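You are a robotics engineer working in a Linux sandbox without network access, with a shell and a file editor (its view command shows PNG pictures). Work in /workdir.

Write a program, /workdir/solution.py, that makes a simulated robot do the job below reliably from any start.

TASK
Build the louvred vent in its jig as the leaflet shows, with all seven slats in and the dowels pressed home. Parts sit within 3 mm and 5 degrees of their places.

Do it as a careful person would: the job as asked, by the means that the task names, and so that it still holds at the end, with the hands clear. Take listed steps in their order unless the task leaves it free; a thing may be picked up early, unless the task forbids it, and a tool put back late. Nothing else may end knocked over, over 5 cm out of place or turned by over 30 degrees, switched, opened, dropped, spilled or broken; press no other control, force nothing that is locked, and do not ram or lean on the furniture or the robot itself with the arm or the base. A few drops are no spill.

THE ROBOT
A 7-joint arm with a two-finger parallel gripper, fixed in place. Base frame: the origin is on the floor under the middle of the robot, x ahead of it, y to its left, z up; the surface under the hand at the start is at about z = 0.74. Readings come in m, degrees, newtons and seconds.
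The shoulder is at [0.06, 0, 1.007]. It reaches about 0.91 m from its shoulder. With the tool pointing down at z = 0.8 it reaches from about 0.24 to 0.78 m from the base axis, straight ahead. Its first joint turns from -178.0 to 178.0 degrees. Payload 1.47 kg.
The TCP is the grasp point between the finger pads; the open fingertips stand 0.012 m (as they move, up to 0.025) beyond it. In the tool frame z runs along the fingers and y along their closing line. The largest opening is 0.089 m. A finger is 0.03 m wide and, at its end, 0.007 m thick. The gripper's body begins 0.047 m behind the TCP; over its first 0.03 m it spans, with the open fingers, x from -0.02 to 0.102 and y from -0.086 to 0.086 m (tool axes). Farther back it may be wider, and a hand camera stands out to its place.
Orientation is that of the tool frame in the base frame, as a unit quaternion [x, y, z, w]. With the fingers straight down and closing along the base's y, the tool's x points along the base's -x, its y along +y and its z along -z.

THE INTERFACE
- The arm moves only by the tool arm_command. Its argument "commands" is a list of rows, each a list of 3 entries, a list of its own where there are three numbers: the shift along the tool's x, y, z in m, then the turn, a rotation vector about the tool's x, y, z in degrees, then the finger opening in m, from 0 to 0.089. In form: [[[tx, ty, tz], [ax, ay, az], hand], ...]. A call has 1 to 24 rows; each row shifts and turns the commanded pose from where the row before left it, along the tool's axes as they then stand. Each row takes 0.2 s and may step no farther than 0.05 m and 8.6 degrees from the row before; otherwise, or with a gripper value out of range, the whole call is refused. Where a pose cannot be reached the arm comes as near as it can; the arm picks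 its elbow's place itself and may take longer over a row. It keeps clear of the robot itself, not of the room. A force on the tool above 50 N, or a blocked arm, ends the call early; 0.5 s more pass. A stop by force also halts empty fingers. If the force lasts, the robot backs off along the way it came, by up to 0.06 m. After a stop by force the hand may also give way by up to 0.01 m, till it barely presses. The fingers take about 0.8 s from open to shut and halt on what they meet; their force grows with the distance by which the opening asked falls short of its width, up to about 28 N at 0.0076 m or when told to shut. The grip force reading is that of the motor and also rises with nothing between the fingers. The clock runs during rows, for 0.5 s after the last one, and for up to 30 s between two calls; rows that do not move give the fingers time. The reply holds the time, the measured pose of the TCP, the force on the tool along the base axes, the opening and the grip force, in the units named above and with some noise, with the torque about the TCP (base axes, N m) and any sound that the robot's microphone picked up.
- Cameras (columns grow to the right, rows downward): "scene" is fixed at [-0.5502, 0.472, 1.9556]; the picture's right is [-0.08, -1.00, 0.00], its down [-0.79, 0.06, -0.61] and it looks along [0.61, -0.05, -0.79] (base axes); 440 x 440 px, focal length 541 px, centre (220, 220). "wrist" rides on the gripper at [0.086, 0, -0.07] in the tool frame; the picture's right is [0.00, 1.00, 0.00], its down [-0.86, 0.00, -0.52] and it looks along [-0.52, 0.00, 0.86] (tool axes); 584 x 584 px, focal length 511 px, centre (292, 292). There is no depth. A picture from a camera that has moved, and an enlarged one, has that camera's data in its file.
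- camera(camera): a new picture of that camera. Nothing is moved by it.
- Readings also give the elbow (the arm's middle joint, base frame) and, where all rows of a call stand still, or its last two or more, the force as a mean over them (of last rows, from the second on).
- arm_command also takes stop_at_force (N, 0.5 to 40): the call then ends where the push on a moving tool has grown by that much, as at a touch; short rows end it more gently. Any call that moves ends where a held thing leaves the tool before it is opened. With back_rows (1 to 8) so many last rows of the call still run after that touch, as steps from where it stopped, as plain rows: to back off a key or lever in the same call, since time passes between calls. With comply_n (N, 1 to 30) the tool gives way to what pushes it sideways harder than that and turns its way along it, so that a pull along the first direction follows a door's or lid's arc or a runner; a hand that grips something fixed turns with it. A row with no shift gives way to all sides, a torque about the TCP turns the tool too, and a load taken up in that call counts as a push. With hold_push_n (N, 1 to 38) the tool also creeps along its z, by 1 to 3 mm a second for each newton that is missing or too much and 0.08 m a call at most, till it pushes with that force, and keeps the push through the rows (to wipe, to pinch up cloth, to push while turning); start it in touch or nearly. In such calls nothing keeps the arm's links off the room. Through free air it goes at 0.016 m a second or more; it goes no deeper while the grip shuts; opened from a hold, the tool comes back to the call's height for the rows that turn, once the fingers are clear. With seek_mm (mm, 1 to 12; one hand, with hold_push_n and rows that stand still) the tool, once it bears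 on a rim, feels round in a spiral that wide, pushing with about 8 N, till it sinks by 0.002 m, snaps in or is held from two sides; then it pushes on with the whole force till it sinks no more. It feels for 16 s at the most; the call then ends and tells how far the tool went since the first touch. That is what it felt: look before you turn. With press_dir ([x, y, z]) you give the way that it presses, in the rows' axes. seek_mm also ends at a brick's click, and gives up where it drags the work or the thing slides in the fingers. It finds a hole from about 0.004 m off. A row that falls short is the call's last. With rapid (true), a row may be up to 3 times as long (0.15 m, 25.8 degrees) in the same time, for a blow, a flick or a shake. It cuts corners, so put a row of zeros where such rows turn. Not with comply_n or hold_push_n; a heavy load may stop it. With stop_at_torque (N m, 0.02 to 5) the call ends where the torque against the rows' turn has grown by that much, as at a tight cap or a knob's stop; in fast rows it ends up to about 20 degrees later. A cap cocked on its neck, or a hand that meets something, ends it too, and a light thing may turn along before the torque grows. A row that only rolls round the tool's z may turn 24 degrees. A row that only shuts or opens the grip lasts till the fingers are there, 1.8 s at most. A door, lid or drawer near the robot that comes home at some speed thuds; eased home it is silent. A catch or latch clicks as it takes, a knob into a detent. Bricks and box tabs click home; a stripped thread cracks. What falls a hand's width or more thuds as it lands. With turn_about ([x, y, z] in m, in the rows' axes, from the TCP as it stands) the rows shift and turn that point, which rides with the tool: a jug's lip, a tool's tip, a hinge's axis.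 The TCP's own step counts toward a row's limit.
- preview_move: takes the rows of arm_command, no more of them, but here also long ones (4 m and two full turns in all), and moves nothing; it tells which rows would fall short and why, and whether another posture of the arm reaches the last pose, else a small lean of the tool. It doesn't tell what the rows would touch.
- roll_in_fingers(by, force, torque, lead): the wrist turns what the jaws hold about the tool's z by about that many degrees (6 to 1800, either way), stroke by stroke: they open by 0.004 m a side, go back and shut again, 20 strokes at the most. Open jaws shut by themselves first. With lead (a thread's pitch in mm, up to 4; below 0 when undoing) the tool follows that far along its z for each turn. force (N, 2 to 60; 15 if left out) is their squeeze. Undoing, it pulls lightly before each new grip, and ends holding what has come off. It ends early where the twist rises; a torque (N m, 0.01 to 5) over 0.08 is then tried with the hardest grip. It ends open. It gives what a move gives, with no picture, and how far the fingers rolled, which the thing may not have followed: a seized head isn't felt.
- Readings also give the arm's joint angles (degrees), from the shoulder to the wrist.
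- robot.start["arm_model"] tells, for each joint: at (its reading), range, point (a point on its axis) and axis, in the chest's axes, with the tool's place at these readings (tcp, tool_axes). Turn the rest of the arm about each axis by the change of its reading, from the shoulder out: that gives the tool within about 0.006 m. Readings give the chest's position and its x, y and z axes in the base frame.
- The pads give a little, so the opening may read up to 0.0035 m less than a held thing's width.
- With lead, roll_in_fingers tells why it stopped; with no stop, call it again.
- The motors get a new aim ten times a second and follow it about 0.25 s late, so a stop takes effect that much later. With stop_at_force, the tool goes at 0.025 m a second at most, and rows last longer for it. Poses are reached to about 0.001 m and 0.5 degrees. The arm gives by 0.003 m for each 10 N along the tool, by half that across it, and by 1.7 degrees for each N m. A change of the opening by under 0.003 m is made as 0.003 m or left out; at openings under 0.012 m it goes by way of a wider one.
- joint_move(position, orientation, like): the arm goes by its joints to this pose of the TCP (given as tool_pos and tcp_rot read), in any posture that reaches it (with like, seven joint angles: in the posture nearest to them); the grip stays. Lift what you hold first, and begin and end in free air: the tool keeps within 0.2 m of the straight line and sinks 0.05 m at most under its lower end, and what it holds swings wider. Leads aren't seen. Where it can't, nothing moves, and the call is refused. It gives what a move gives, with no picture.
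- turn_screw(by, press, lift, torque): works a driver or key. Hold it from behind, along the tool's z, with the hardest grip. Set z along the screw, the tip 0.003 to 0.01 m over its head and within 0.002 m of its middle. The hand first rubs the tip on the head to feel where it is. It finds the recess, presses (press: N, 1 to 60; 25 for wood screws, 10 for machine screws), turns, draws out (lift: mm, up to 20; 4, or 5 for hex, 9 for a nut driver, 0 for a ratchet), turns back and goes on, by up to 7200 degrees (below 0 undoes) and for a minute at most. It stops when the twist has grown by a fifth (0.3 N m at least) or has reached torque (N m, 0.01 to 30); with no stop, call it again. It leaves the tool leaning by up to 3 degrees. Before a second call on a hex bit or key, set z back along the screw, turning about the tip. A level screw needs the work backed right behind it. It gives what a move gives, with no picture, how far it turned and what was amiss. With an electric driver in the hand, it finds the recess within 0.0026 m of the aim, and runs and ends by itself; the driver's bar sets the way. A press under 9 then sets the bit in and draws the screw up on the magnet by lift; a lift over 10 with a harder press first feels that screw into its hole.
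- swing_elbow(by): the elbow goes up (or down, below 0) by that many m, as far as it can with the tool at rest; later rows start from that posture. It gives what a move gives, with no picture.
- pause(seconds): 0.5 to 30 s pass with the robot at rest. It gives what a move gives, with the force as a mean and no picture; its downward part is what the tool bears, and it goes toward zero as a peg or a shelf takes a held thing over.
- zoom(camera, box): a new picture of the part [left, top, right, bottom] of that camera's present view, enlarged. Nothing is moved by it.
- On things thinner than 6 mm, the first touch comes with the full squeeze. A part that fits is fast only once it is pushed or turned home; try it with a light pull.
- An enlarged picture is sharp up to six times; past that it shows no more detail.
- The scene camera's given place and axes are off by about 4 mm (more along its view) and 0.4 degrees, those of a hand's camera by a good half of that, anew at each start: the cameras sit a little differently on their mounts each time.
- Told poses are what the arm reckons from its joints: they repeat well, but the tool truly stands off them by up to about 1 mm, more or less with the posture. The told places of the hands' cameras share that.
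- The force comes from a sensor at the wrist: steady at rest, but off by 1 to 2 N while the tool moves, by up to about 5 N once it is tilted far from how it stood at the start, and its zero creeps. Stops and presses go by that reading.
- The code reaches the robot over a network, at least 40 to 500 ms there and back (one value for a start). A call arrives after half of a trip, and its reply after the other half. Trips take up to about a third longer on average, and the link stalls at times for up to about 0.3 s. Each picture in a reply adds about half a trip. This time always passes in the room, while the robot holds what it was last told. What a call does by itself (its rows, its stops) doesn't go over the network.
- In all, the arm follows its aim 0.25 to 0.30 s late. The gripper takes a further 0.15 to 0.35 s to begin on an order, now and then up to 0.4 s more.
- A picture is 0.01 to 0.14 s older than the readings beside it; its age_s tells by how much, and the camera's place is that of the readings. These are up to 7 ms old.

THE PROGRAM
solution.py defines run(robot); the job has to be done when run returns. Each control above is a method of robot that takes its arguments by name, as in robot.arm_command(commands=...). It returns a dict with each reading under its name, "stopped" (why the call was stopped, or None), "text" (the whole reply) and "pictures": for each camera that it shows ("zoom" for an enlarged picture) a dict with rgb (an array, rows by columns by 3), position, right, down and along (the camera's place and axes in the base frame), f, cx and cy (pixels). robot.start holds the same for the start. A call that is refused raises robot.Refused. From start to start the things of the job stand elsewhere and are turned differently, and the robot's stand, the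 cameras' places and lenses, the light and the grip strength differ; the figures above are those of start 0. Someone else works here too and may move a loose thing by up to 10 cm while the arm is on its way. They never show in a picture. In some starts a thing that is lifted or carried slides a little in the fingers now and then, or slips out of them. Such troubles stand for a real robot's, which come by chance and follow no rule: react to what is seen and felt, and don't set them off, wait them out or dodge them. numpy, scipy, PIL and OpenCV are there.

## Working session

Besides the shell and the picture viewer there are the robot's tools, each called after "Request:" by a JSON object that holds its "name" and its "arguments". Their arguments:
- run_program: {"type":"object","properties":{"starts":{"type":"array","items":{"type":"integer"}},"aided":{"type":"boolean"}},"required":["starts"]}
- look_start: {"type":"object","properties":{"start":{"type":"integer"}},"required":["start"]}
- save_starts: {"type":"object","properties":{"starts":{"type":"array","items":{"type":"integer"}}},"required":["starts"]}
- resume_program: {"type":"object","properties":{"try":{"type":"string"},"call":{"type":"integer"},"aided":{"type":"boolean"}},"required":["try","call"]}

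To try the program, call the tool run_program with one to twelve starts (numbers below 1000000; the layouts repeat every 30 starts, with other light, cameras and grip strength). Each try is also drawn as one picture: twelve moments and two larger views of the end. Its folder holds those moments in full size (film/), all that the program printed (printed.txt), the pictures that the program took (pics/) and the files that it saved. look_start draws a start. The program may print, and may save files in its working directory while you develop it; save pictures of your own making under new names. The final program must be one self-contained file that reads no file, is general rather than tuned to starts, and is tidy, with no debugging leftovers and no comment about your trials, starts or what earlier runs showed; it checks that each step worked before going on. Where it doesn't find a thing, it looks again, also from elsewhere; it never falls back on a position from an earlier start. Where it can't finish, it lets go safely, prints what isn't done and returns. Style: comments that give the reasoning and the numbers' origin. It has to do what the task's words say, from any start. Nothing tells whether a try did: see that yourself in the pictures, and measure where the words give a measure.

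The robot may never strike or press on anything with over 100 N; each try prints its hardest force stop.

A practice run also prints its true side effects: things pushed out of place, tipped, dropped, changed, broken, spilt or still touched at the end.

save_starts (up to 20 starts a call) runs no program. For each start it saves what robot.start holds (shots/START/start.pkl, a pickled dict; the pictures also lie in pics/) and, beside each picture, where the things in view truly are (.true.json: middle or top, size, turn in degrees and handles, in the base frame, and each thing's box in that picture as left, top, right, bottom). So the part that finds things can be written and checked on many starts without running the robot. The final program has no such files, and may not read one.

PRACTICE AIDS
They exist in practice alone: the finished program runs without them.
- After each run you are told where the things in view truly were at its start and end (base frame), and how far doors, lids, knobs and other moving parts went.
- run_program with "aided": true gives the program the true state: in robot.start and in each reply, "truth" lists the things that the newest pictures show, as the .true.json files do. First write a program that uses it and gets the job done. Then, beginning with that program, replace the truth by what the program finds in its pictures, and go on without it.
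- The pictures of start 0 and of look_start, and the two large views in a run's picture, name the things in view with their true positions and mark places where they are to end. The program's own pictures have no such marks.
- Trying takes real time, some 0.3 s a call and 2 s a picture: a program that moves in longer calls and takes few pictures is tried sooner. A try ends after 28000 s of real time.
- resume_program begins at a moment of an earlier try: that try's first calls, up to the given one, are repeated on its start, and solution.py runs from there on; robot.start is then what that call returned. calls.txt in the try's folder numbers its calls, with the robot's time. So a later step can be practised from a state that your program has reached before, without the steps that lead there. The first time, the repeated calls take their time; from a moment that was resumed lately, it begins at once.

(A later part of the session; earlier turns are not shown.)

Request:
{"name": "run_program", "arguments": {"starts": [50,52,54,57,59,201,205,218,223,226]}}

```text
start 50: the program ran to its end; ended at 1316 s after 656 calls; force stops 0; side effects: none; picture: runs/060_start50/film.png
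truly, at the start (base frame, m): jamb middle [0.402, 0.34, 0.763], turned 179.0 degrees; end rail middle [0.294, -0.04, 0.763], turned -1.0 degrees; cover strip middle [0.502, 0.505, 0.747], turned 172.0 degrees; jamb middle [0.435, 0.424, 0.763], turned -176.0 degrees; end rail middle [0.375, -0.073, 0.763], turned 6.0 degrees; cover strip middle [0.44, 0.707, 0.747], turned 35.0 degrees; slat middle [0.577, -0.043, 0.773], turned -105.0 degrees; slat middle [0.546, -0.037, 0.773], turned -105.0 degrees; slat middle [0.516, -0.031, 0.773], turned -105.0 degrees; slat middle [0.487, -0.019, 0.773], turned -105.0 degrees; slat middle [0.456, -0.013, 0.773], turned -105.0 degrees; dowel middle [0.389, 0.052, 0.745], turned 28.0 degrees; dowel middle [0.269, 0.069, 0.745], turned -80.0 degrees; dowel middle [0.527, -0.262, 0.745], turned -111.0 degrees; dowel middle [0.366, -0.263, 0.745], turned 93.0 degrees
truly, at the end (base frame, m): jamb middle [0.45, 0.292, 0.775], turned 180.0 degrees; end rail middle [0.319, 0.209, 0.775], turned 0.0 degrees; cover strip middle [0.451, 0.295, 0.805], turned 180.0 degrees; jamb middle [0.451, 0.128, 0.775], turned -180.0 degrees; end rail middle [0.581, 0.209, 0.775], turned 0.0 degrees; cover strip middle [0.451, 0.124, 0.805], turned 0.0 degrees; slat middle [0.543, 0.209, 0.777], turned 90.0 degrees; slat middle [0.512, 0.21, 0.777], turned 90.0 degrees; slat middle [0.481, 0.21, 0.777], turned 90.0 degrees; slat middle [0.45, 0.209, 0.777], turned 90.0 degrees; slat middle [0.419, 0.209, 0.777], turned 90.0 degrees; slat middle [0.388, 0.209, 0.777], turned 90.0 degrees; slat middle [0.357, 0.209, 0.777], turned 90.0 degrees; dowel middle [0.345, 0.295, 0.797], turned -9.0 degrees; dowel middle [0.346, 0.124, 0.797], turned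 -4.0 degrees; dowel middle [0.556, 0.124, 0.797], turned 20.0 degrees
Trouble: a pose is out of reach.
Trouble: the part slipped out of the fingers.
The vent is built.

start 52: the program ran to its end; ended at 1515 s after 677 calls; force stops 0; side effects: none; picture: runs/060_start52/film.png
truly, at the start (base frame, m): jamb middle [0.294, 0.519, 0.763], turned -137.0 degrees; end rail middle [0.67, 0.034, 0.763], turned 45.0 degrees; cover strip middle [0.212, 0.678, 0.747], turned 47.0 degrees; jamb middle [0.244, 0.639, 0.763], turned -134.0 degrees; end rail middle [0.474, 0.202, 0.763], turned -160.0 degrees; cover strip middle [0.133, 0.781, 0.747], turned 30.0 degrees; slat middle [0.659, 0.397, 0.773], turned -36.0 degrees; slat middle [0.642, 0.371, 0.773], turned -36.0 degrees; slat middle [0.621, 0.348, 0.773], turned -36.0 degrees; slat middle [0.604, 0.321, 0.773], turned -36.0 degrees; slat middle [0.588, 0.295, 0.773], turned -36.0 degrees; slat middle [0.567, 0.272, 0.773], turned -36.0 degrees; slat middle [0.55, 0.246, 0.773], turned -36.0 degrees; dowel middle [0.752, 0.306, 0.745], turned -148.0 degrees; dowel middle [0.841, 0.197, 0.745], turned -63.0 degrees; dowel middle [0.716, 0.253, 0.745], turned 106.0 degrees
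truly, at the end (base frame, m): jamb middle [0.359, 0.49, 0.775], turned -135.0 degrees; end rail middle [0.509, 0.524, 0.775], turned 45.0 degrees; cover strip middle [0.356, 0.492, 0.805], turned 45.0 degrees; jamb middle [0.475, 0.374, 0.775], turned -135.0 degrees; end rail middle [0.324, 0.339, 0.775], turned -135.0 degrees; cover strip middle [0.478, 0.371, 0.805], turned 45.0 degrees; slat middle [0.482, 0.497, 0.777], turned 135.0 degrees; slat middle [0.46, 0.476, 0.777], turned 135.0 degrees; slat middle [0.439, 0.453, 0.777], turned 135.0 degrees; slat middle [0.417, 0.432, 0.777], turned 135.0 degrees; slat middle [0.395, 0.409, 0.777], turned 135.0 degrees; slat middle [0.373, 0.387, 0.777], turned 135.0 degrees; slat middle [0.351, 0.366, 0.777], turned 135.0 degrees; dowel middle [0.404, 0.297, 0.797], turned 48.0 degrees; dowel middle [0.552, 0.446, 0.797], turned 20.0 degrees; dowel middle [0.43, 0.566, 0.797], turned -84.0 degrees
Trouble: the part slipped out of the fingers.
Trouble: the part slipped out of the fingers.
The vent is built.

start 54: the program ran to its end; ended at 1662 s after 728 calls; force stops 0; side effects: none; picture: runs/060_start54/film.png
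truly, at the start (base frame, m): jamb middle [0.238, 0.489, 0.763], turned -149.0 degrees; end rail middle [0.368, 0.186, 0.763], turned -37.0 degrees; cover strip middle [-0.025, 0.678, 0.747], turned 37.0 degrees; jamb middle [0.157, 0.541, 0.763], turned -129.0 degrees; end rail middle [0.466, 0.121, 0.763], turned 46.0 degrees; cover strip middle [0.08, 0.619, 0.747], turned -124.0 degrees; slat middle [0.637, 0.298, 0.773], turned -45.0 degrees; slat middle [0.617, 0.275, 0.773], turned -45.0 degrees; slat middle [0.592, 0.255, 0.773], turned -45.0 degrees; slat middle [0.572, 0.232, 0.773], turned -45.0 degrees; slat middle [0.551, 0.209, 0.773], turned -45.0 degrees; slat middle [0.527, 0.189, 0.773], turned -45.0 degrees; slat middle [0.506, 0.166, 0.773], turned -45.0 degrees; dowel middle [0.724, 0.427, 0.745], turned 92.0 degrees; dowel middle [0.413, 0.063, 0.745], turned -14.0 degrees; dowel middle [0.473, 0.049, 0.745], turned -40.0 degrees
truly, at the end (base frame, m): jamb middle [0.288, 0.419, 0.775], turned -135.0 degrees; end rail middle [0.254, 0.268, 0.775], turned 45.0 degrees; cover strip middle [-0.025, 0.678, 0.747], turned 37.0 degrees; jamb middle [0.404, 0.302, 0.775], turned -135.0 degrees; end rail middle [0.439, 0.453, 0.775], turned 45.0 degrees; cover strip middle [0.08, 0.619, 0.747], turned -124.0 degrees; slat middle [0.412, 0.426, 0.777], turned 135.0 degrees; slat middle [0.39, 0.404, 0.777], turned 135.0 degrees; slat middle [0.368, 0.382, 0.777], turned 135.0 degrees; slat middle [0.346, 0.361, 0.777], turned 135.0 degrees; slat middle [0.325, 0.338, 0.777], turned 135.0 degrees; slat middle [0.302, 0.317, 0.777], turned 135.0 degrees; slat middle [0.28, 0.294, 0.777], turned 135.0 degrees; dowel middle [0.747, 0.462, 0.745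], turned 19.0 degrees; dowel middle [0.211, 0.347, 0.797], turned 38.0 degrees; dowel middle [0.36, 0.495, 0.797], turned 45.0 degrees
Trouble: the dowel is not where it was.
Trouble: the part slipped out of the fingers.
Trouble: the fingers did not close on the dowel.
Trouble: no grip takes the dowel from where it lies.
Trouble: no grip takes the dowel from where it lies.
Trouble: no grip takes the dowel from where it lies.
Trouble: no grip takes the dowel from where it lies.
Trouble: no grip takes the dowel from where it lies.
Trouble: no grip takes the dowel from where it lies.
Trouble: no grip takes the dowel from where it lies.
Trouble: no grip takes the dowel from where it lies.
Trouble: no grip takes the dowel from where it lies.
Not done: far right dowel, left strip, right strip.

start 57: the program ran to its end; ended at 1210 s after 616 calls; force stops 0; side effects: none; picture: runs/060_start57/film.png
truly, at the start (base frame, m): jamb middle [0.426, 0.177, 0.763], turned 172.0 degrees; end rail middle [0.306, -0.181, 0.763], turned -155.0 degrees; cover strip middle [0.458, 0.317, 0.747], turned -2.0 degrees; jamb middle [0.453, 0.252, 0.763], turned 177.0 degrees; end rail middle [0.78, -0.2, 0.763], turned 28.0 degrees; cover strip middle [0.475, 0.501, 0.747], turned 22.0 degrees; slat middle [0.595, -0.24, 0.773], turned -90.0 degrees; slat middle [0.564, -0.242, 0.773], turned -90.0 degrees; slat middle [0.533, -0.238, 0.773], turned -90.0 degrees; slat middle [0.502, -0.24, 0.773], turned -90.0 degrees; slat middle [0.471, -0.242, 0.773], turned -90.0 degrees; slat middle [0.44, -0.238, 0.773], turned -90.0 degrees; slat middle [0.409, -0.24, 0.773], turned -90.0 degrees; dowel middle [0.368, -0.312, 0.745], turned -171.0 degrees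; dowel middle [0.315, -0.306, 0.745], turned 51.0 degrees; dowel middle [0.27, -0.393, 0.745], turned 142.0 degrees
truly, at the end (base frame, m): jamb middle [0.45, 0.092, 0.775], turned 180.0 degrees; end rail middle [0.319, 0.009, 0.775], turned 180.0 degrees; cover strip middle [0.45, 0.096, 0.805], turned 0.0 degrees; jamb middle [0.45, -0.073, 0.775], turned 180.0 degrees; end rail middle [0.581, 0.009, 0.775], turned 0.0 degrees; cover strip middle [0.451, -0.076, 0.805], turned 0.0 degrees; slat middle [0.543, 0.009, 0.777], turned 90.0 degrees; slat middle [0.512, 0.01, 0.777], turned 90.0 degrees; slat middle [0.481, 0.009, 0.777], turned 90.0 degrees; slat middle [0.45, 0.01, 0.777], turned 90.0 degrees; slat middle [0.419, 0.009, 0.777], turned 90.0 degrees; slat middle [0.388, 0.01, 0.777], turned 90.0 degrees; slat middle [0.357, 0.01, 0.777], turned 90.0 degrees; dowel middle [0.345, 0.096, 0.797], turned -11.0 degrees; dowel middle [0.345, -0.076, 0.797], turned -4.0 degrees; dowel middle [0.555, 0.096, 0.797], turned 178.0 degrees
Trouble: the left jamb is not where it was.
The vent is built.

start 59: the program ran to its end; ended at 1264 s after 623 calls; force stops 0; side effects: none; picture: runs/060_start59/film.png
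truly, at the start (base frame, m): jamb middle [0.427, 0.295, 0.763], turned -179.0 degrees; end rail middle [0.305, -0.292, 0.763], turned -31.0 degrees; cover strip middle [0.45, 0.435, 0.747], turned 1.0 degrees; jamb middle [0.432, 0.384, 0.763], turned 180.0 degrees; end rail middle [0.362, -0.094, 0.763], turned 42.0 degrees; cover strip middle [0.45, 0.567, 0.747], turned 24.0 degrees; slat middle [0.64, -0.116, 0.773], turned -90.0 degrees; slat middle [0.609, -0.118, 0.773], turned -90.0 degrees; slat middle [0.578, -0.113, 0.773], turned -90.0 degrees; slat middle [0.547, -0.115, 0.773], turned -90.0 degrees; slat middle [0.516, -0.117, 0.773], turned -90.0 degrees; slat middle [0.485, -0.113, 0.773], turned -90.0 degrees; slat middle [0.454, -0.115, 0.773], turned -90.0 degrees; dowel middle [0.746, -0.165, 0.745], turned 140.0 degrees; dowel middle [0.649, -0.337, 0.745], turned -29.0 degrees; dowel middle [0.393, -0.201, 0.745], turned 78.0 degrees
truly, at the end (base frame, m): jamb middle [0.451, 0.191, 0.775], turned 180.0 degrees; end rail middle [0.581, 0.109, 0.775], turned 0.0 degrees; cover strip middle [0.451, 0.195, 0.805], turned 0.0 degrees; jamb middle [0.45, 0.027, 0.775], turned 180.0 degrees; end rail middle [0.319, 0.11, 0.775], turned 180.0 degrees; cover strip middle [0.45, 0.024, 0.805], turned 180.0 degrees; slat middle [0.543, 0.109, 0.777], turned 90.0 degrees; slat middle [0.512, 0.109, 0.777], turned 90.0 degrees; slat middle [0.481, 0.109, 0.777], turned 90.0 degrees; slat middle [0.45, 0.109, 0.777], turned 90.0 degrees; slat middle [0.419, 0.109, 0.777], turned 90.0 degrees; slat middle [0.388, 0.109, 0.777], turned 90.0 degrees; slat middle [0.357, 0.109, 0.777], turned 90.0 degrees; dowel middle [0.346, 0.195, 0.797], turned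 -173.0 degrees; dowel middle [0.555, 0.024, 0.797], turned -9.0 degrees; dowel middle [0.556, 0.195, 0.797], turned -77.0 degrees
Trouble: the dowel is not where it was.
The vent is built.

start 201: the program ran to its end; ended at 1280 s after 625 calls; force stops 0; side effects: none; picture: runs/060_start201/film.png
truly, at the start (base frame, m): jamb middle [0.396, 0.259, 0.763], turned -179.0 degrees; end rail middle [0.255, 0.122, 0.763], turned 2.0 degrees; cover strip middle [0.468, 0.441, 0.747], turned -1.0 degrees; jamb middle [0.425, 0.375, 0.763], turned 174.0 degrees; end rail middle [0.343, -0.332, 0.763], turned 155.0 degrees; cover strip middle [0.464, 0.588, 0.747], turned 20.0 degrees; slat middle [0.567, -0.125, 0.773], turned -90.0 degrees; slat middle [0.536, -0.127, 0.773], turned -90.0 degrees; slat middle [0.505, -0.124, 0.773], turned -90.0 degrees; slat middle [0.474, -0.126, 0.773], turned -90.0 degrees; slat middle [0.443, -0.128, 0.773], turned -90.0 degrees; slat middle [0.412, -0.124, 0.773], turned -90.0 degrees; slat middle [0.381, -0.127, 0.773], turned -90.0 degrees; dowel middle [0.349, -0.045, 0.745], turned 178.0 degrees; dowel middle [0.661, -0.156, 0.745], turned -143.0 degrees; dowel middle [0.325, -0.096, 0.745], turned 101.0 degrees
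truly, at the end (base frame, m): jamb middle [0.45, 0.192, 0.775], turned 180.0 degrees; end rail middle [0.319, 0.11, 0.775], turned 0.0 degrees; cover strip middle [0.45, 0.196, 0.805], turned 0.0 degrees; jamb middle [0.45, 0.027, 0.775], turned 180.0 degrees; end rail middle [0.581, 0.109, 0.775], turned 180.0 degrees; cover strip middle [0.45, 0.023, 0.805], turned -180.0 degrees; slat middle [0.543, 0.109, 0.777], turned 90.0 degrees; slat middle [0.512, 0.109, 0.777], turned 90.0 degrees; slat middle [0.481, 0.109, 0.777], turned 90.0 degrees; slat middle [0.45, 0.109, 0.777], turned 90.0 degrees; slat middle [0.419, 0.109, 0.777], turned 90.0 degrees; slat middle [0.388, 0.11, 0.777], turned 90.0 degrees; slat middle [0.357, 0.11, 0.777], turned 90.0 degrees; dowel middle [0.345, 0.024, 0.797], turned 179.0 degrees; dowel middle [0.345, 0.196, 0.797], turned 8.0 degrees; dowel middle [0.555, 0.196, 0.797], turned -8.0 degrees
Trouble: the fingers did not close on the dowel.
The vent is built.

start 205: the program ran to its end; ended at 1137 s after 550 calls; force stops 0; side effects: none; picture: runs/060_start205/film.png
truly, at the start (base frame, m): jamb middle [0.464, 0.269, 0.763], turned -174.0 degrees; end rail middle [0.325, -0.084, 0.763], turned 24.0 degrees; cover strip middle [0.446, 0.443, 0.747], turned 0.0 degrees; jamb middle [0.475, 0.351, 0.763], turned 170.0 degrees; end rail middle [0.324, -0.27, 0.763], turned 21.0 degrees; cover strip middle [0.464, 0.569, 0.747], turned 4.0 degrees; slat middle [0.593, -0.107, 0.773], turned -98.0 degrees; slat middle [0.562, -0.104, 0.773], turned -98.0 degrees; slat middle [0.532, -0.096, 0.773], turned -98.0 degrees; slat middle [0.501, -0.094, 0.773], turned -98.0 degrees; slat middle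 [0.47, -0.092, 0.773], turned -98.0 degrees; slat middle [0.44, -0.084, 0.773], turned -98.0 degrees; slat middle [0.409, -0.082, 0.773], turned -98.0 degrees; dowel middle [0.394, -0.196, 0.745], turned -39.0 degrees; dowel middle [0.67, -0.288, 0.745], turned -88.0 degrees; dowel middle [0.637, -0.191, 0.745], turned 33.0 degrees
truly, at the end (base frame, m): jamb middle [0.45, 0.192, 0.775], turned 180.0 degrees; end rail middle [0.319, 0.109, 0.775], turned 180.0 degrees; cover strip middle [0.45, 0.196, 0.805], turned 0.0 degrees; jamb middle [0.45, 0.027, 0.775], turned 180.0 degrees; end rail middle [0.581, 0.109, 0.775], turned 0.0 degrees; cover strip middle [0.449, 0.024, 0.805], turned 180.0 degrees; slat middle [0.543, 0.11, 0.777], turned 90.0 degrees; slat middle [0.512, 0.11, 0.777], turned 90.0 degrees; slat middle [0.481, 0.109, 0.777], turned 90.0 degrees; slat middle [0.45, 0.109, 0.777], turned 90.0 degrees; slat middle [0.419, 0.109, 0.777], turned 90.0 degrees; slat middle [0.388, 0.109, 0.777], turned 90.0 degrees; slat middle [0.357, 0.109, 0.777], turned 90.0 degrees; dowel middle [0.345, 0.196, 0.797], turned -6.0 degrees; dowel middle [0.554, 0.024, 0.797], turned 3.0 degrees; dowel middle [0.344, 0.024, 0.797], turned 1.0 degrees
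The vent is built.

start 218: the program ran to its end; ended at 1269 s after 669 calls; force stops 0; side effects: none; picture: runs/060_start218/film.png
truly, at the start (base frame, m): jamb middle [0.228, 0.526, 0.763], turned -133.0 degrees; end rail middle [0.616, 0.026, 0.763], turned 42.0 degrees; cover strip middle [0.133, 0.586, 0.747], turned 47.0 degrees; jamb middle [0.195, 0.563, 0.763], turned -135.0 degrees; end rail middle [0.491, 0.204, 0.763], turned 32.0 degrees; cover strip middle [0.105, 0.737, 0.747], turned -131.0 degrees; slat middle [0.718, 0.343, 0.773], turned -46.0 degrees; slat middle [0.697, 0.32, 0.773], turned -46.0 degrees; slat middle [0.672, 0.302, 0.773], turned -46.0 degrees; slat middle [0.651, 0.279, 0.773], turned -46.0 degrees; slat middle [0.63, 0.256, 0.773], turned -46.0 degrees; slat middle [0.605, 0.237, 0.773], turned -46.0 degrees; slat middle [0.584, 0.215, 0.773], turned -46.0 degrees; dowel middle [0.382, 0.168, 0.745], turned 6.0 degrees; dowel middle [0.574, 0.379, 0.745], turned -3.0 degrees; dowel middle [0.844, 0.189, 0.745], turned 119.0 degrees
truly, at the end (base frame, m): jamb middle [0.323, 0.454, 0.775], turned -135.0 degrees; end rail middle [0.474, 0.489, 0.775], turned 45.0 degrees; cover strip middle [0.321, 0.456, 0.805], turned 45.0 degrees; jamb middle [0.44, 0.338, 0.775], turned -135.0 degrees; end rail middle [0.289, 0.303, 0.775], turned 45.0 degrees; cover strip middle [0.443, 0.336, 0.805], turned -135.0 degrees; slat middle [0.447, 0.462, 0.777], turned 135.0 degrees; slat middle [0.425, 0.44, 0.777], turned 135.0 degrees; slat middle [0.403, 0.418, 0.777], turned 135.0 degrees; slat middle [0.382, 0.396, 0.777], turned 135.0 degrees; slat middle [0.36, 0.374, 0.777], turned 135.0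 degrees; slat middle [0.338, 0.352, 0.777], turned 135.0 degrees; slat middle [0.316, 0.33, 0.777], turned 135.0 degrees; dowel middle [0.246, 0.382, 0.797], turned 54.0 degrees; dowel middle [0.395, 0.531, 0.797], turned 135.0 degrees; dowel middle [0.368, 0.261, 0.797], turned -130.0 degrees
Trouble: the slat 5 does not go in.
Trouble: the part slipped out of the fingers.
The vent is built.

start 223: the program ran to its end; ended at 1624 s after 754 calls; force stops 0; side effects: none; picture: runs/060_start223/film.png
truly, at the start (base frame, m): jamb middle [0.209, 0.519, 0.763], turned -138.0 degrees; end rail middle [0.409, 0.129, 0.763], turned 54.0 degrees; cover strip middle [0.117, 0.661, 0.747], turned 46.0 degrees; jamb middle [0.15, 0.613, 0.763], turned -132.0 degrees; end rail middle [0.381, 0.254, 0.763], turned 136.0 degrees; cover strip middle [0.145, 0.812, 0.747], turned 38.0 degrees; slat middle [0.628, 0.367, 0.773], turned -43.0 degrees; slat middle [0.608, 0.343, 0.773], turned -43.0 degrees; slat middle [0.584, 0.323, 0.773], turned -43.0 degrees; slat middle [0.565, 0.299, 0.773], turned -43.0 degrees; slat middle [0.545, 0.275, 0.773], turned -43.0 degrees; slat middle [0.521, 0.254, 0.773], turned -43.0 degrees; slat middle [0.502, 0.23, 0.773], turned -43.0 degrees; dowel middle [0.722, 0.258, 0.745], turned 143.0 degrees; dowel middle [0.548, 0.079, 0.745], turned -128.0 degrees; dowel middle [0.478, 0.179, 0.745], turned 115.0 degrees
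truly, at the end (base frame, m): jamb middle [0.288, 0.489, 0.775], turned -135.0 degrees; end rail middle [0.254, 0.338, 0.775], turned 45.0 degrees; cover strip middle [0.285, 0.492, 0.805], turned 45.0 degrees; jamb middle [0.404, 0.373, 0.775], turned -135.0 degrees; end rail middle [0.439, 0.523, 0.775], turned -135.0 degrees; cover strip middle [0.407, 0.371, 0.805], turned -135.0 degrees; slat middle [0.412, 0.497, 0.777], turned 135.0 degrees; slat middle [0.39, 0.475, 0.777], turned 135.0 degrees; slat middle [0.368, 0.453, 0.777], turned 135.0 degrees; slat middle [0.346, 0.431, 0.777], turned 135.0 degrees; slat middle [0.324, 0.409, 0.777], turned 135.0 degrees; slat middle [0.303, 0.387, 0.777], turned 135.0 degrees; slat middle [0.281, 0.365, 0.777], turned 135.0 degrees; dowel middle [0.481, 0.445, 0.797], turned 136.0 degrees; dowel middle [0.36, 0.566, 0.797], turned -144.0 degrees; dowel middle [0.211, 0.418, 0.797], turned 16.0 degrees
Trouble: the part slipped out of the fingers.
Trouble: the fingers did not close on the dowel.
Trouble: the part slipped out of the fingers.
Trouble: the part slipped out of the fingers.
The vent is built.

start 226: the program ran to its end; ended at 1115 s after 573 calls; force stops 0; side effects: none; picture: runs/060_start226/film.png
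truly, at the start (base frame, m): jamb middle [0.406, 0.569, 0.763], turned 133.0 degrees; end rail middle [0.348, 0.135, 0.763], turned -141.0 degrees; cover strip middle [0.076, 0.686, 0.747], turned 36.0 degrees; jamb middle [0.105, 0.545, 0.763], turned -132.0 degrees; end rail middle [0.419, 0.146, 0.763], turned 46.0 degrees; cover strip middle [0.172, 0.514, 0.747], turned 50.0 degrees; slat middle [0.566, 0.361, 0.773], turned -44.0 degrees; slat middle [0.546, 0.338, 0.773], turned -44.0 degrees; slat middle [0.522, 0.318, 0.773], turned -44.0 degrees; slat middle [0.501, 0.294, 0.773], turned -44.0 degrees; slat middle [0.481, 0.271, 0.773], turned -44.0 degrees; slat middle [0.457, 0.251, 0.773], turned -44.0 degrees; slat middle [0.437, 0.228, 0.773], turned -44.0 degrees; dowel middle [0.494, 0.005, 0.745], turned -68.0 degrees; dowel middle [0.789, 0.371, 0.745], turned 118.0 degrees; dowel middle [0.33, 0.225, 0.745], turned -148.0 degrees
truly, at the end (base frame, m): jamb middle [0.253, 0.454, 0.775], turned -135.0 degrees; end rail middle [0.218, 0.303, 0.775], turned -135.0 degrees; cover strip middle [0.372, 0.335, 0.805], turned -135.0 degrees; jamb middle [0.369, 0.338, 0.775], turned -135.0 degrees; end rail middle [0.404, 0.488, 0.775], turned 45.0 degrees; cover strip middle [0.25, 0.456, 0.805], turned 45.0 degrees; slat middle [0.376, 0.462, 0.777], turned 135.0 degrees; slat middle [0.355, 0.439, 0.777], turned 135.0 degrees; slat middle [0.333, 0.418, 0.777], turned 135.0 degrees; slat middle [0.311, 0.396, 0.777], turned 135.0 degrees; slat middle [0.289, 0.374, 0.777], turned 135.0 degrees; slat middle [0.268, 0.351, 0.777], turned 135.0 degrees; slat middle [0.245, 0.33, 0.777], turned 135.0 degrees; dowel middle [0.324, 0.531, 0.797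], turned 42.0 degrees; dowel middle [0.446, 0.41, 0.797], turned -135.0 degrees; dowel middle [0.176, 0.382, 0.797], turned -142.0 degrees
The vent is built.
```

View /workdir/runs/060_start54/film.png

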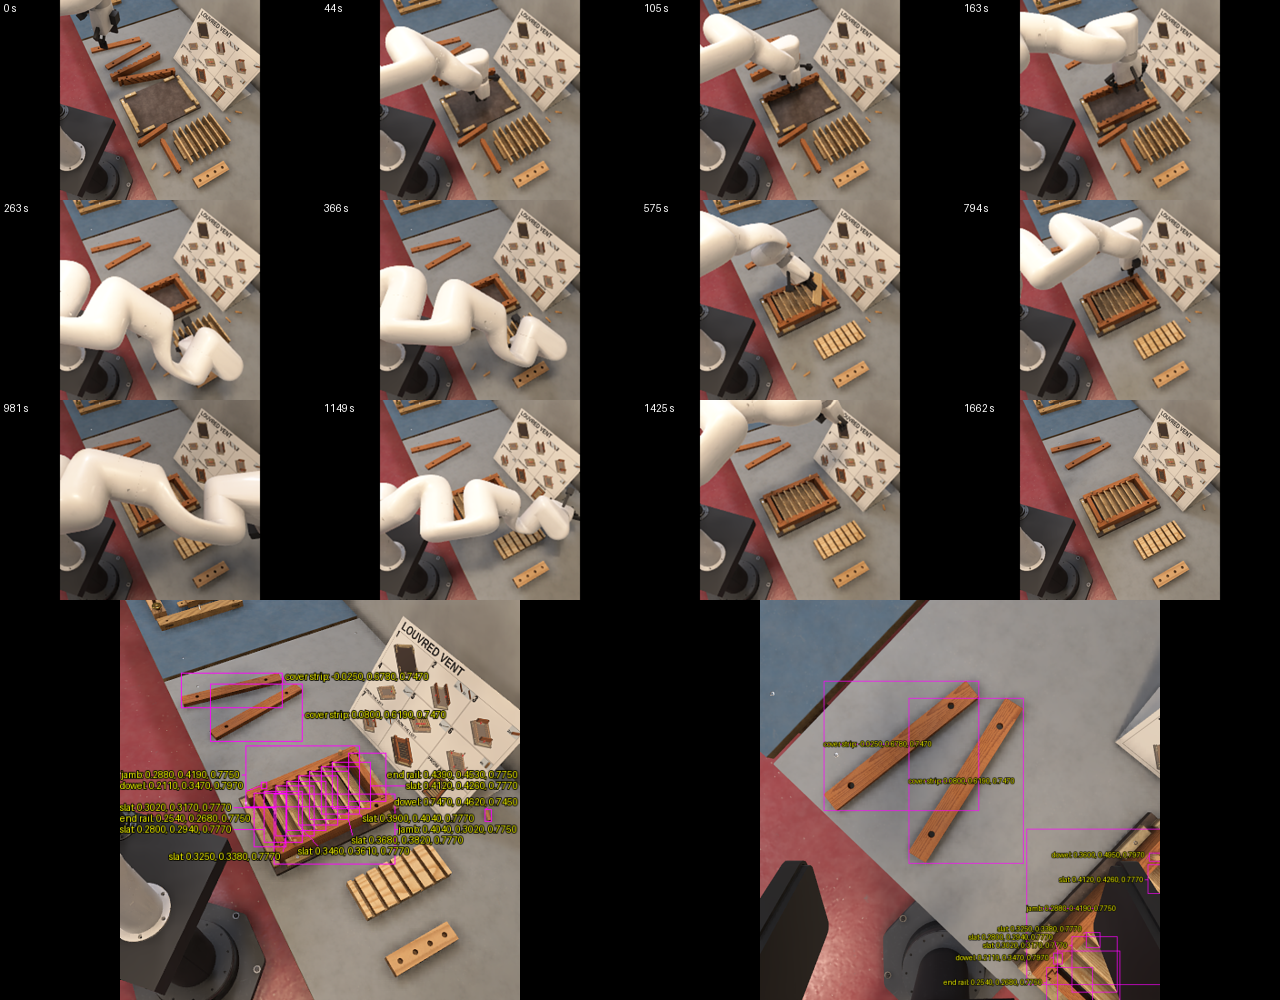

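```bash
cd /workdir; ls runs/060_start54 runs/060_start54/film; ls runs/060_start54/pics | wc -l; sed -n 1,3p runs/060_start54/calls.txt | cut -c1-200; cat dev/z3.py | head -80
```

```text
runs/060_start54:
calls.txt
film
film.png
pics
printed.txt
solution.py

runs/060_start54/film:
00_0s.png
01_44s.png
02_105s.png
03_163s.png
04_263s.png
05_366s.png
06_575s.png
07_794s.png
08_981s.png
09_1149s.png
10_1425s.png
11_1662s.png
338
1 5.2 s arm_command
2 6.5 s joint_move
3 7.0 s camera
__name__='x'; exec(open('/workdir/dev/z1.py').read())
class Stop(Exception): pass
def simulate(b,first=0,only=None):
    """Plan every step with the real planner and routes; nothing is executed."""
    out=[]; K=b.kinematics; bad=[]
    def route(A,B,room,hand,what):
        qa,qb=K.solve(A,False),K.solve(B,False)
        if qa is None or qb is None: bad.append(what+(':start' if qa is None else ':goal')); return
        if b.planner.route((A,qa),(B,qb),room,hand,.06) is None: bad.append(what+':route')
    def pick(th,g):
        b._g,b._th=g,th; T=th.pose@g.entry; b.tried.append(T)
        if b.planner.lookout(T,th.pose[:3,:3]@g.way,b.room()) is None: raise Trouble('no room')
    def set_down(T):
        g,th=b._g,b._th; A=raised(th.pose@g.entry,.022); th.pose=T
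        route(A,raised(T@g.tool,.04),b.room(th),Hand(g.width,[(inv(g.tool),th.kind.half)]),'stage '+th.kind.name)
        out.append('st:%s/c%.0f'%(th.kind.name[-4:],g.cost))
    def rake(th):
        def hv(T,way):
            if b.planner.lookout(T,way,b.room()) is None: raise Trouble('no room to rake')
            b._in=-T[:3,0]*[1,1,0]; raise Stop
        b.hover=hv
        try: Builder.rake_in(b,th)
        except Stop: out.append('rake'); th.pose=shift(*b._in/np.linalg.norm(b._in)*.06)@th.pose
    def drag(th): raise Trouble('drag')
    b.pick,b.set_down,b.rake_in,b.drag=pick,set_down,rake,drag
    for name in list(STEPS)[first:]:
        seat=b.seat(name); kind=seat.kind; b.tried=[]
        have=[t for t in b.loose if t.kind is kind]
        if not have or only and kind not in only:
            if have: b.loose.remove(min(have,key=lambda t:K.radius(t.pose[:3,3])))
            b.built[name]=Thing(kind,seat.frame@seat.lies[0]); continue
        try:
            th,g,lie=b.plan(seat); pick(th,g); b.loose.remove(th); b.hold=inv(g.tool)
            route(raised(th.pose@g.tool,.022),b.before(seat,lie),b.room(),Hand(g.width,[(b.hold@shift(*-by*g.way),kind.half) for by in(0,.012)]),name)
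        except Trouble as e:
            th=min((t for t in b.loose if t.kind is kind),key=lambda t:K.radius(t.pose[:3,3])); b.loose.remove(th)
            bad.append('FAIL %s (%s) at %s r=%d'%(name,e,P4(inv(b.jig)@th.pose).round().astype(int).tolist(),K.radius(th.pose[:3,3])*1e3))
        th.pose=seat.frame@seat.lies[0]; b.built[name]=th
    return out,bad
if sys.argv[0].endswith('z3.py'):
  for s in eval(sys.argv[1]):
    t0=time.time(); b=layout(s); print(s,P4(inv(b.jig))[[0,1,3]].round(),*simulate(b),round(time.time()-t0),flush=True)
```

```bash
cd /workdir && cat dev/z1.py; cat dev/plantest.py | head -40; ls lay*.pkl dev/lay*.pkl 2>/dev/null | tr '\n' ' '; grep -n "LEAFLET\|WALLS\|^BENCH\|^AREA" src/*.py | head -30
```

```text
src=open('/workdir/dev/plantest.py').read(); exec(src[:src.index("if __name__")])
def why(b,T,room,hand,way=UP):
    K=b.kinematics; q=K.solve(T)
    if q is None:
        q=K.solve(T,False)
        return 'ik' if q is None else 'ikl(q4=%.0f,q6=%.0f)'%(q[3],q[5])
    if gap(K.link_points(q),room.boxes)<.05: return 'link%.0f'%(gap(K.link_points(q),room.boxes)*1e3)
    if K.solve_from(raised(T,.03),q) is None: return 'up(q4=%.0f)'%q[3]
    g=min(room.clear(shift(*by*way)@T,hand) for by in(0,.01,.025))
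    if g>0 and b.planner.lookout(T,way,room) is None: return 'nolook%.0f'%(g*1e3)
    return 'gap%.0f'%(g*1e3) if g>-.5 else 'bench/wall'
def built(b,n):
    for name in list(STEPS)[:n]:
        seat=b.seat(name); th=min((t for t in b.loose if t.kind is seat.kind),key=lambda t:b.kinematics.radius(t.pose[:3,3])); b.loose.remove(th); th.pose=seat.frame@seat.lies[0]; b.built[name]=th; b.done.add(name)
if __name__=='__main__':
  for s,n,kind in((22,10,SLAT),(27,3,RAIL)):
    b=layout(s); built(b,n); th=[t for t in b.loose if t.kind is kind][0]; room=b.room(th); K=b.kinematics
    print(s,'shoulder',K.shoulder,P4(th.pose),'jigframe',P4(inv(b.jig)@th.pose),'r',K.radius(th.pose[:3,3]),'bearing',K.bearing(th.pose[:3,3]))
    for name,D in(('carry',CARRYING_GRIPS),('fit',FITTING_GRIPS)):
        o=[]
        for g in D[kind]:
            T=th.pose@g.tool; w=why(b,T,room,bare_hand(g.width+SPARE))
            if w!='ik': o.append('%d/%d/h%d:%s'%(g.lean,g.pivot[0]*1e3,heading(T[:3,0]),w))
        print(' ',name,len(D[kind]),*o)
    seat=b.seat(list(STEPS)[n])
    o=[]
    for g in FITTING_GRIPS[kind]:
        for lie in seat.lies:
            T=seat.frame@lie@g.tool; q=b.planner.posture(seat.backed(T,seat.least),room)
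            if q is not None and K.solve_from(raised(seat.backed(T,seat.travel),.04),q) is not None and b.planner.release(seat,T,room,g) is not None: o.append('%d/%d'%(g.lean,g.pivot[0]*1e3))
    print('  seat ok',*o)
exec(open('/workdir/dev/lib.py').read())
JG=pickle.load(open('/workdir/dev/jigs.pkl','rb'))
class R: pass
LEAF={}
try: LEAF=pickle.load(open('/workdir/dev/leaf.pkl','rb'))
except Exception: pass
def layout(i):
    r=R(); r.start=pickle.load(open(f'/workdir/shots/{i}/start.pkl','rb')); b=Builder(r)
    import os
    if os.path.exists(f'/workdir/dev/lay{i}.pkl'):
        d=pickle.load(open(f'/workdir/dev/lay{i}.pkl','rb')); K={k.name:k for k in KINDS}
        b.jig,b.leaflet,b.loose=d['jig'],d['leaflet'],[Thing(K[n],T) for n,T in d['loose']]; b.level=b.jig[2,3]-PLATE
        for t in b.loose: t.pose[2,3]=b.level+t.kind.half[2]+SLOT_FLOOR*(t.kind is SLAT)
        return b
    x,y,a=JG[i]; b.jig=flat(x,y,.752,a); b.leaflet=LEAF.get(i,b.jig@shift(.225,0.05,-.008))
    T=json.load(open(glob.glob(f'/workdir/shots/{i}/pics/*scene*.true.json')[0]))['things']; js=[1,-1]
    for t in T:
        P=flat(*t['centre'],t['yaw']); n=t['name']
        if n=='jamb': b.loose.append(Thing(JAMBS[js.pop()],P))
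        if n=='end rail': b.loose.append(Thing(RAIL,P@turn('z',90)))
        if n=='cover strip': b.loose.append(Thing(STRIP,P))
        if n=='slat': b.loose.append(Thing(SLAT,P))
        if n=='dowel': b.loose.append(Thing(DOWEL,P@turn('z',90)))
    sl=[t for t in b.loose if t.kind is SLAT]; P=sl[0].pose.copy(); P[:2,3]=np.mean([t.pose[:2,3] for t in sl],0); P[2,3]=.752
    b.loose+= [Thing(SLAT_BLOCK,P),Thing(DOWEL_BLOCK,b.jig@shift(.025,-.395,-.002))]
    return b
if __name__=='__main__':
  for i in eval(sys.argv[1]):
    b=layout(i); out=['']; t0=time.time()
    def route(A,B,room,hand):
        try: b.planner.route((A,b.kinematics.solve(A,False)),(B,b.kinematics.solve(B,False)),room,hand,.07)
        except Exception as e: out[0]+='!ROUTE'+type(e).__name__[:3]; pickle.dump((A,B,room.boxes,room.walls,room.level,hand.boxes,hand.points),open('/tmp/route%d.pkl'%i,'wb'))
    def pick(th,g):
        b._g=g; b._th=th; b.travel=lambda T:route(view(b.jig[:3,3],heading(b.jig[:3,0])+90,-25,.33),T,b.room(),Hand(OPEN)); b.hover(th.pose@g.tool)
    def set_down(spot,lie):
        g,thing=b._g,b._th; A=raised(thing.pose@g.tool,.022); thing.pose=spot.frame@lie
        route(A,raised(thing.pose@g.tool,.024),b.room(thing),Hand(g.width,[(inv(g.tool),thing.kind.half)]))
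        out[0]+=' [st %d%s]'%(np.degrees(np.arccos(-g.tool[2,2]))+.5,'e'*int(abs(g.tool[0,1])>.5))
    def rake(th):
        class Stop(Exception): pass
dev/lay0.pkl dev/lay1.pkl dev/lay10.pkl dev/lay11.pkl dev/lay13.pkl dev/lay15.pkl dev/lay19.pkl dev/lay20.pkl dev/lay21.pkl dev/lay22.pkl dev/lay23.pkl dev/lay24.pkl dev/lay25.pkl dev/lay26.pkl dev/lay27.pkl dev/lay28.pkl dev/lay29.pkl dev/lay3.pkl dev/lay4.pkl dev/lay5.pkl dev/lay6.pkl dev/lay7.pkl dev/lay8.pkl dev/lay9.pkl src/d_parts.py:126:BENCH = ((-0.205, 0.485), (-0.62, 0.62))
src/d_parts.py:127:WALLS = [box((0.49, 0.7), (-0.8, 1.2), (0, 0.9)), box((-0.8, 0.5), (-0.8, -0.63), (0, 0.9))]
src/d_parts.py:128:AREA = ((-0.28, 0.48), (-0.62, 0.66))   # where to search; things may stick out over the free edges
src/d_parts.py:132:LEAFLET_EDGES = moved(SHEET, face_edges(rectangle((0, 0.3), (-0.21, 0.21)), 0))
src/d_parts.py:133:LEAFLET_BOXES = (placed(SHEET, [box((0, 0.305), (-0.212, 0.212), (-0.01, 0.002))])
src/e_find.py:64:    fits = [fit(LEAFLET_EDGES, T, pictures, [0.004, 0.012, 0.001, 0, 0.5, 1], BRIGHT)
src/g_build.py:47:            boxes += placed(self.leaflet, LEAFLET_BOXES)
src/g_build.py:54:                    [] if self.jig is None else placed(self.bench, WALLS), self.level)
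src/g_build.py:237:            alike += placed(self.leaflet, LEAFLET_BOXES)
```

```bash
cd /workdir && awk '{print}' runs/060_start54/calls.txt | sed -n 440,600p | awk '{printf "%s:%s:%s  ", $1,$2,substr($4,1,3)} END{print ""}'; ls runs/060_start54/pics | tail -130 | tr '\n' ' '; cat dev/wrap.py | head -90
```

```text
440:1000.4:joi  441:1000.7:cam  442:1003.3:arm  443:1007.0:arm  444:1009.1:arm  445:1010.4:arm  446:1011.5:arm  447:1013.7:arm  448:1015.6:arm  449:1019.3:arm  450:1020.4:joi  451:1021.8:arm  452:1026.8:arm  453:1028.7:arm  454:1030.4:arm  455:1036.5:arm  456:1040.0:arm  457:1041.4:joi  458:1041.7:cam  459:1044.5:arm  460:1048.2:arm  461:1050.7:arm  462:1052.0:arm  463:1053.1:arm  464:1055.2:arm  465:1057.1:arm  466:1062.9:arm  467:1064.3:arm  468:1065.4:joi  469:1065.8:cam  470:1068.0:arm  471:1069.4:arm  472:1070.9:arm  473:1072.4:arm  474:1073.9:arm  475:1075.4:arm  476:1076.9:arm  477:1078.4:arm  478:1079.9:arm  479:1081.4:arm  480:1082.8:arm  481:1084.3:arm  482:1085.9:arm  483:1087.6:arm  484:1089.1:arm  485:1091.8:arm  486:1093.5:arm  487:1097.5:arm  488:1101.1:arm  489:1102.5:arm  490:1104.0:arm  491:1105.6:arm  492:1107.1:arm  493:1108.6:arm  494:1110.1:arm  495:1111.6:arm  496:1113.1:arm  497:1114.6:arm  498:1116.1:arm  499:1117.6:arm  500:1119.1:arm  501:1120.6:arm  502:1122.1:arm  503:1123.5:arm  504:1125.0:arm  505:1127.2:arm  506:1130.1:arm  507:1131.2:joi  508:1131.6:cam  509:1140.8:arm  510:1144.2:arm  511:1145.6:joi  512:1146.9:joi  513:1148.2:joi  514:1149.3:joi  515:1149.7:cam  516:1152.0:arm  517:1156.0:arm  518:1158.5:arm  519:1159.8:arm  520:1161.7:arm  521:1164.5:arm  522:1166.7:arm  523:1168.6:arm  524:1170.5:arm  525:1173.2:arm  526:1178.0:arm  527:1179.3:joi  528:1179.7:cam  529:1184.7:arm  530:1186.2:joi  531:1186.6:cam  532:1189.9:arm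  533:1191.2:joi  534:1191.6:cam  535:1195.0:arm  536:1195.4:cam  537:1199.1:arm  538:1199.5:cam  539:1203.1:arm  540:1204.5:joi  541:1204.9:cam  542:1208.6:arm  543:1208.9:cam  544:1212.6:arm  545:1213.0:cam  546:1217.2:arm  547:1217.5:cam  548:1225.2:arm  549:1227.9:arm  550:1233.4:arm  551:1234.8:joi  552:1235.1:cam  553:1241.1:arm  554:1241.4:cam  555:1245.1:arm  556:1245.5:cam  557:1249.2:arm  558:1250.6:joi  559:1251.0:cam  560:1254.7:arm  561:1255.1:cam  562:1258.8:arm  563:1259.1:cam  564:1262.8:arm  565:1263.1:cam  566:1266.8:arm  567:1268.9:joi  568:1269.3:cam  569:1274.2:arm  570:1274.5:cam  571:1282.9:arm  572:1285.6:arm  573:1290.1:arm  574:1290.5:cam  575:1295.5:arm  576:1295.9:cam  577:1299.3:arm  578:1299.6:cam  579:1303.0:arm  580:1303.4:cam  581:1307.0:arm  582:1307.4:cam  583:1311.1:arm  584:1312.4:joi  585:1312.8:cam  586:1316.5:arm  587:1316.8:cam  588:1320.5:arm  589:1320.9:cam  590:1324.8:arm  591:1325.2:cam  592:1333.4:arm  593:1336.0:arm  594:1341.3:arm  595:1341.7:cam  596:1346.7:arm  597:1348.3:joi  598:1348.7:cam  599:1352.4:arm  600:1352.7:cam  
624_wrist.json 624_wrist.png 626_wrist.json 626_wrist.png 631_wrist.json 631_wrist.png 633_wrist.json 633_wrist.png 635_wrist.json 635_wrist.png 637_wrist.json 637_wrist.png 639_wrist.json 639_wrist.png 642_wrist.json 642_wrist.png 644_wrist.json 644_wrist.png 646_wrist.json 646_wrist.png 648_wrist.json 648_wrist.png 652_wrist.json 652_wrist.png 655_wrist.json 655_wrist.png 658_wrist.json 658_wrist.png 660_wrist.json 660_wrist.png 662_wrist.json 662_wrist.png 665_wrist.json 665_wrist.png 667_wrist.json 667_wrist.png 669_wrist.json 669_wrist.png 671_wrist.json 671_wrist.png 676_wrist.json 676_wrist.png 678_wrist.json 678_wrist.png 680_wrist.json 680_wrist.png 682_wrist.json 682_wrist.png 684_wrist.json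 684_wrist.png 687_wrist.json 687_wrist.png 690_wrist.json 690_wrist.png 692_wrist.json 692_wrist.png 695_wrist.json 695_wrist.png 699_wrist.json 699_wrist.png 702_wrist.json 702_wrist.png 705_wrist.json 705_wrist.png 707_wrist.json 707_wrist.png 709_wrist.json 709_wrist.png 712_wrist.json 712_wrist.png 714_wrist.json 714_wrist.png 716_wrist.json 716_wrist.png 718_wrist.json 718_wrist.png 723_wrist.json 723_wrist.png 725_wrist.json 725_wrist.png 727_wrist.json 727_wrist.png 729_wrist.json 729_wrist.png 731_wrist.json 731_wrist.png 734_wrist.json 734_wrist.png 736_wrist.json 736_wrist.png 738_wrist.json 738_wrist.png 740_wrist.json 740_wrist.png 744_wrist.json 744_wrist.png 747_wrist.json 747_wrist.png 749_wrist.json 749_wrist.png 751_wrist.json 751_wrist.png 753_wrist.json 753_wrist.png 756_wrist.json 756_wrist.png 759_wrist.json 759_wrist.png 761_wrist.json 761_wrist.png 763_wrist.json 763_wrist.png 768_wrist.json 768_wrist.png 770_wrist.json 770_wrist.png 772_wrist.json 772_wrist.png 774_wrist.json 774_wrist.png 776_wrist.json 776_wrist.png 779_wrist.json 779_wrist.png 781_wrist.json 781_wrist.png 783_wrist.json 783_wrist.png 786_wrist.json 786_wrist.png 

# ================= dev instrumentation
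import pickle,time,traceback,builtins
np.set_printoptions(precision=2,suppress=True,linewidth=200)
LOG=[]; NCALL=[0]; TXT=[]
def print(*a): TXT.append(' '.join(str(x) for x in a))
def P6(T): return np.r_[T[:3,3]*1e3,np.degrees(rotvec(T))].round(2)
def P4(T): return np.r_[T[:3,3]*1e3,heading(T[:3,0])].round(1)
_init=Picture.__init__
def _pinit(self,data,camera):
    _init(self,data,camera); self.n=len(LOG); LOG.append(dict(data=data,fits=[],call=NCALL[0]))
Picture.__init__=_pinit
_fit=fit
def fit(edges,guess,pictures,spread,tint=WOOD,screens=(),camera_spread=None):
    r=_fit(edges,guess,pictures,spread,tint,screens,camera_spread)
    who=sys._getframe(1).f_code.co_name
    if who not in('find_things','jamb_like','find_leaflet','find_slat_block','right_way_round','<listcomp>','fit_closely'):
        print('    fit',who,'pic',pictures[0].n,'d',P6(inv(guess)@r[0]),'share %.2f n %d'%r[1:])
        for p in pictures: LOG[p.n]['fits'].append(dict(who=who,edges=edges.astype(np.float32),guess=guess,T=r[0],spread=spread,tint=tint,screens=screens,err=p.camera.error,gain=p.camera.gain.copy(),mask=np.packbits(np.isnan(p.rgb[...,0]))))
    return r
import sys
class Spy:
    def __init__(s,r): s.r=r; s.start=r.start; s.Refused=r.Refused
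    def __getattr__(s,n):
        def f(**k):
            NCALL[0]+=1; r=getattr(s.r,n)(**k)
            if n=='arm_command' and (len(k)>1 or r['stopped'] or sys._getframe(3).f_code.co_name=='enter'): print('    call',NCALL[0],'t',r['time_s'],'F',r['ft_force'],'M',r['torque'],'w',r['width'],(r['stopped'] or '')[:70])
            if 'short' in r['text'] or 'reach' in r['text'] or 'thud' in r['text'] or (r['stopped'] and 'as much as' not in r['stopped']) or 'sound' in r['text']: print('    TEXT',NCALL[0],r.get('joint angles'),r['text'].split('chest axes:')[-1][50:350].replace('\n',' | '))
            return r
        return f
def _trace(name,after=None):
    f=getattr(Builder,name)
    def g(self,*a,**k):
        r=f(self,*a,**k)
        if after: after(self,r,*a)
        return r
    setattr(Builder,name,g)
_trace('travel',lambda s,r,*a:print('    at',P4(s.arm.aim),'q',s.arm.joints.round().astype(int),'off',P6(inv(s.arm.aim)@s.arm.measured)[:3]))
_sw=Planner.swing
def _swing(s,start,goal,room,hand):
    r=_sw(s,start,goal,room,hand)
    if len(r)>1 or np.abs(r[-1]-goal).max()>12 or np.abs(start-goal).max()>60: print('    SWING',len(r),start.round(),goal.round(),r[-1].round())
    return r
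Planner.swing=_swing
_trace('calibrate',lambda s,r:print('JIG',P4(s.jig),'cam',P6(s.camera.error)))
_trace('take_stock',lambda s,r,*a:print('STOCK',[(t.kind.name,*P4(t.pose).round().astype(int).tolist()) for t in s.loose],None if s.leaflet is None else P4(s.leaflet)))
_trace('pick',lambda s,r,t,g:print('  picked',t.kind.name,'grip',P6(g.tool),'cost',round(g.cost,2),'w',s.arm.reply['width']))
_trace('enter',lambda s,r,seat,lie,drift,aim:print('  entered',r,'aim',aim,'drift',(P6(inv(seat.frame)@drift@seat.frame))[[0,1,2,5]]))
_trace('insert_dowel',lambda s,r,seat,lie:print('  entered True dowel',P6(inv(seat.frame)@s.arm.measured@s.hold)[:3]))
_trace('back_out',lambda s,r:print('  backed out',r))
_sh=Builder.see_hold
def _see_hold(s,pic):
    h=s.hold; pv=shift(*s.grip.pivot); r=_sh(s,pic)
    if s.held.kind is not DOWEL: print('    hold pic',pic.n,r,P6(inv(h@pv)@s.hold@pv)[[0,1,2,4]])
    return r
Builder.see_hold=_see_hold
_gl=Grain.locate
def _loc(s,pic,guess,pivot):
    r=_gl(s,pic,guess,pivot); pv=shift(*pivot); print('    grain %.2f'%r[1],P6(inv(guess@pv)@r[0]@pv)[[0,2,4]]); return r
Grain.locate=_loc
_fc=fit_closely
def fit_closely(edges,guess,picture,spread,tint,screens=(),least=0.4):
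    r=_fc(edges,guess,picture,spread,tint,screens,least); who=sys._getframe(1).f_code.co_name
    if who=='see_part' or r is None: print('    close',who,'pic',picture.n,None if r is None else P6(inv(guess)@r))
    LOG[picture.n]['fits'].append(dict(who=who,edges=edges.astype(np.float32),guess=guess,T=guess if r is None else r,spread=spread,tint=tint,screens=screens,err=picture.camera.error,gain=picture.camera.gain.copy(),mask=np.packbits(np.isnan(picture.rgb[...,0]))))
    return r
_trace('press',lambda s,r,*a:print('  pressed, left %.1f'%(r*1e3)))
_trace('check',lambda s,r,*a:print('  checked, left %.1f'%(r*1e3)))
_err=Seat.error
def _e(self,T):
    r=_err(self,T)
    if sys._getframe(1).f_code.co_name=='enter': print('    seat error %.1f %.1f %.1f'%(r[0]*1e3,r[1]*1e3,r[2]))
    return r
Seat.error=_e
_trace('feel_plate',lambda s,r:print('LEVEL',s.level))
_trace('set_down',lambda s,r,*a:print('  set down',P4(s.loose[-1].pose)))
_trace('look_into_jig',lambda s,r,*a:print('  frame',[(n,P4(inv(s.jig)@t.pose)) for n,t in s.built.items() if 'jamb' in n]))
_trace('find_fallen',lambda s,r,k,*a:print('FALLEN',k.name,[(P4(t.pose),t.pose[2,:3].round(2)) for t in s.loose[-1:]*r]))
_ls=Leftovers.search
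def _search(s,half,guesses,anywhere=True):
    r=_ls(s,half,guesses,anywhere); print('    leftovers',len(s.views),'pics cover %.2f'%r[1],None if r[0] is None else (P4(r[0]),r[0][2,:3].round(2))); return r
Leftovers.search=_search
_trace('stage',lambda s,r,t,c,axis,onw,seat=None:print('  stage axis',axis,'onward' if seat else 'open',r,len(c)))
_trace('drag',lambda s,r,*a:print('  dragged'))
_trace('bear',lambda s,r,seat,home,idle,force,until:print('    bear',force,'left %.1f'%(r*1e3),'felt',(np.array(s.arm.reply['ft_force'])-idle).round(1)))
_ts=Builder.take_stock
def _take_stock(s,needed,pictures=None):
    save_state(s,'stateS%d.pkl'%len(LOG)); print('TAKE stock pic',len(LOG),[k.name for k in needed][:2]); _ts(s,needed,pictures)
Builder.take_stock=_take_stock
```

```bash
cd /workdir && sed -n 120,140p src/d_parts.py; ls runs/060_start54/pics | grep png | sed -n 60,110p | tr '\n' ' '; grep -n "cam" runs/060_start54/calls.txt | awk -F: '{print NR": "$2}' | sed -n 66,84p
```

```text
JIG_RIM_Z = 0.012
JIG_SCREWS = all_corners(np.vstack([hole_edges(x, y, 0.0135, 0.0034) for x, y in ((0.159, 0.082), (0.110, 0.104))]))

JIG_WOOD = np.array([205, 180, 135])   # the end stops' colour, to which the pictures are balanced

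# The jig is fixed to a bench in a corner of the room. In the jig's frame, as measured in pictures from above:
BENCH = ((-0.205, 0.485), (-0.62, 0.62))
WALLS = [box((0.49, 0.7), (-0.8, 1.2), (0, 0.9)), box((-0.8, 0.5), (-0.8, -0.63), (0, 0.9))]
AREA = ((-0.28, 0.48), (-0.62, 0.66))   # where to search; things may stick out over the free edges

# The leaflet is an A3 sheet on an easel; its frame lies in the middle of its foot, x to the back.
SHEET = turn('y', -60)
LEAFLET_EDGES = moved(SHEET, face_edges(rectangle((0, 0.3), (-0.21, 0.21)), 0))
LEAFLET_BOXES = (placed(SHEET, [box((0, 0.305), (-0.212, 0.212), (-0.01, 0.002))])
                 + [box((0.15, 0.2), (-0.212, 0.212), (-0.004, 0.265)),
                    box((0, 0.2), (-0.212, 0.212), (-0.004, 0.004))])
352_wrist.png 356_wrist.png 367_wrist.png 418_wrist.png 424_wrist.png 430_wrist.png 433_wrist.png 435_wrist.png 438_wrist.png 440_wrist.png 444_wrist.png 446_wrist.png 448_wrist.png 450_wrist.png 453_wrist.png 470_wrist.png 473_wrist.png 475_wrist.png 478_wrist.png 480_wrist.png 483_wrist.png 485_wrist.png 488_wrist.png 490_wrist.png 493_wrist.png 511_wrist.png 522_wrist.png 562_wrist.png 570_wrist.png 583_wrist.png 586_wrist.png 589_wrist.png 591_wrist.png 593_wrist.png 596_wrist.png 598_wrist.png 601_wrist.png 603_wrist.png 608_wrist.png 610_wrist.png 612_wrist.png 615_wrist.png 617_wrist.png 619_wrist.png 621_wrist.png 624_wrist.png 626_wrist.png 631_wrist.png 633_wrist.png 635_wrist.png 637_wrist.png 66: 389 871.0 s camera
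67: 391 875.1 s camera
68: 394 880.4 s camera
69: 396 884.5 s camera
70: 398 888.4 s camera
71: 400 892.1 s camera
72: 403 909.8 s camera
73: 419 947.1 s camera
74: 422 953.9 s camera
75: 424 958.0 s camera
76: 427 963.5 s camera
77: 429 967.6 s camera
78: 432 973.3 s camera
79: 434 977.3 s camera
80: 436 981.4 s camera
81: 438 985.3 s camera
82: 441 1000.7 s camera
83: 458 1041.7 s camera
84: 469 1065.8 s camera
```

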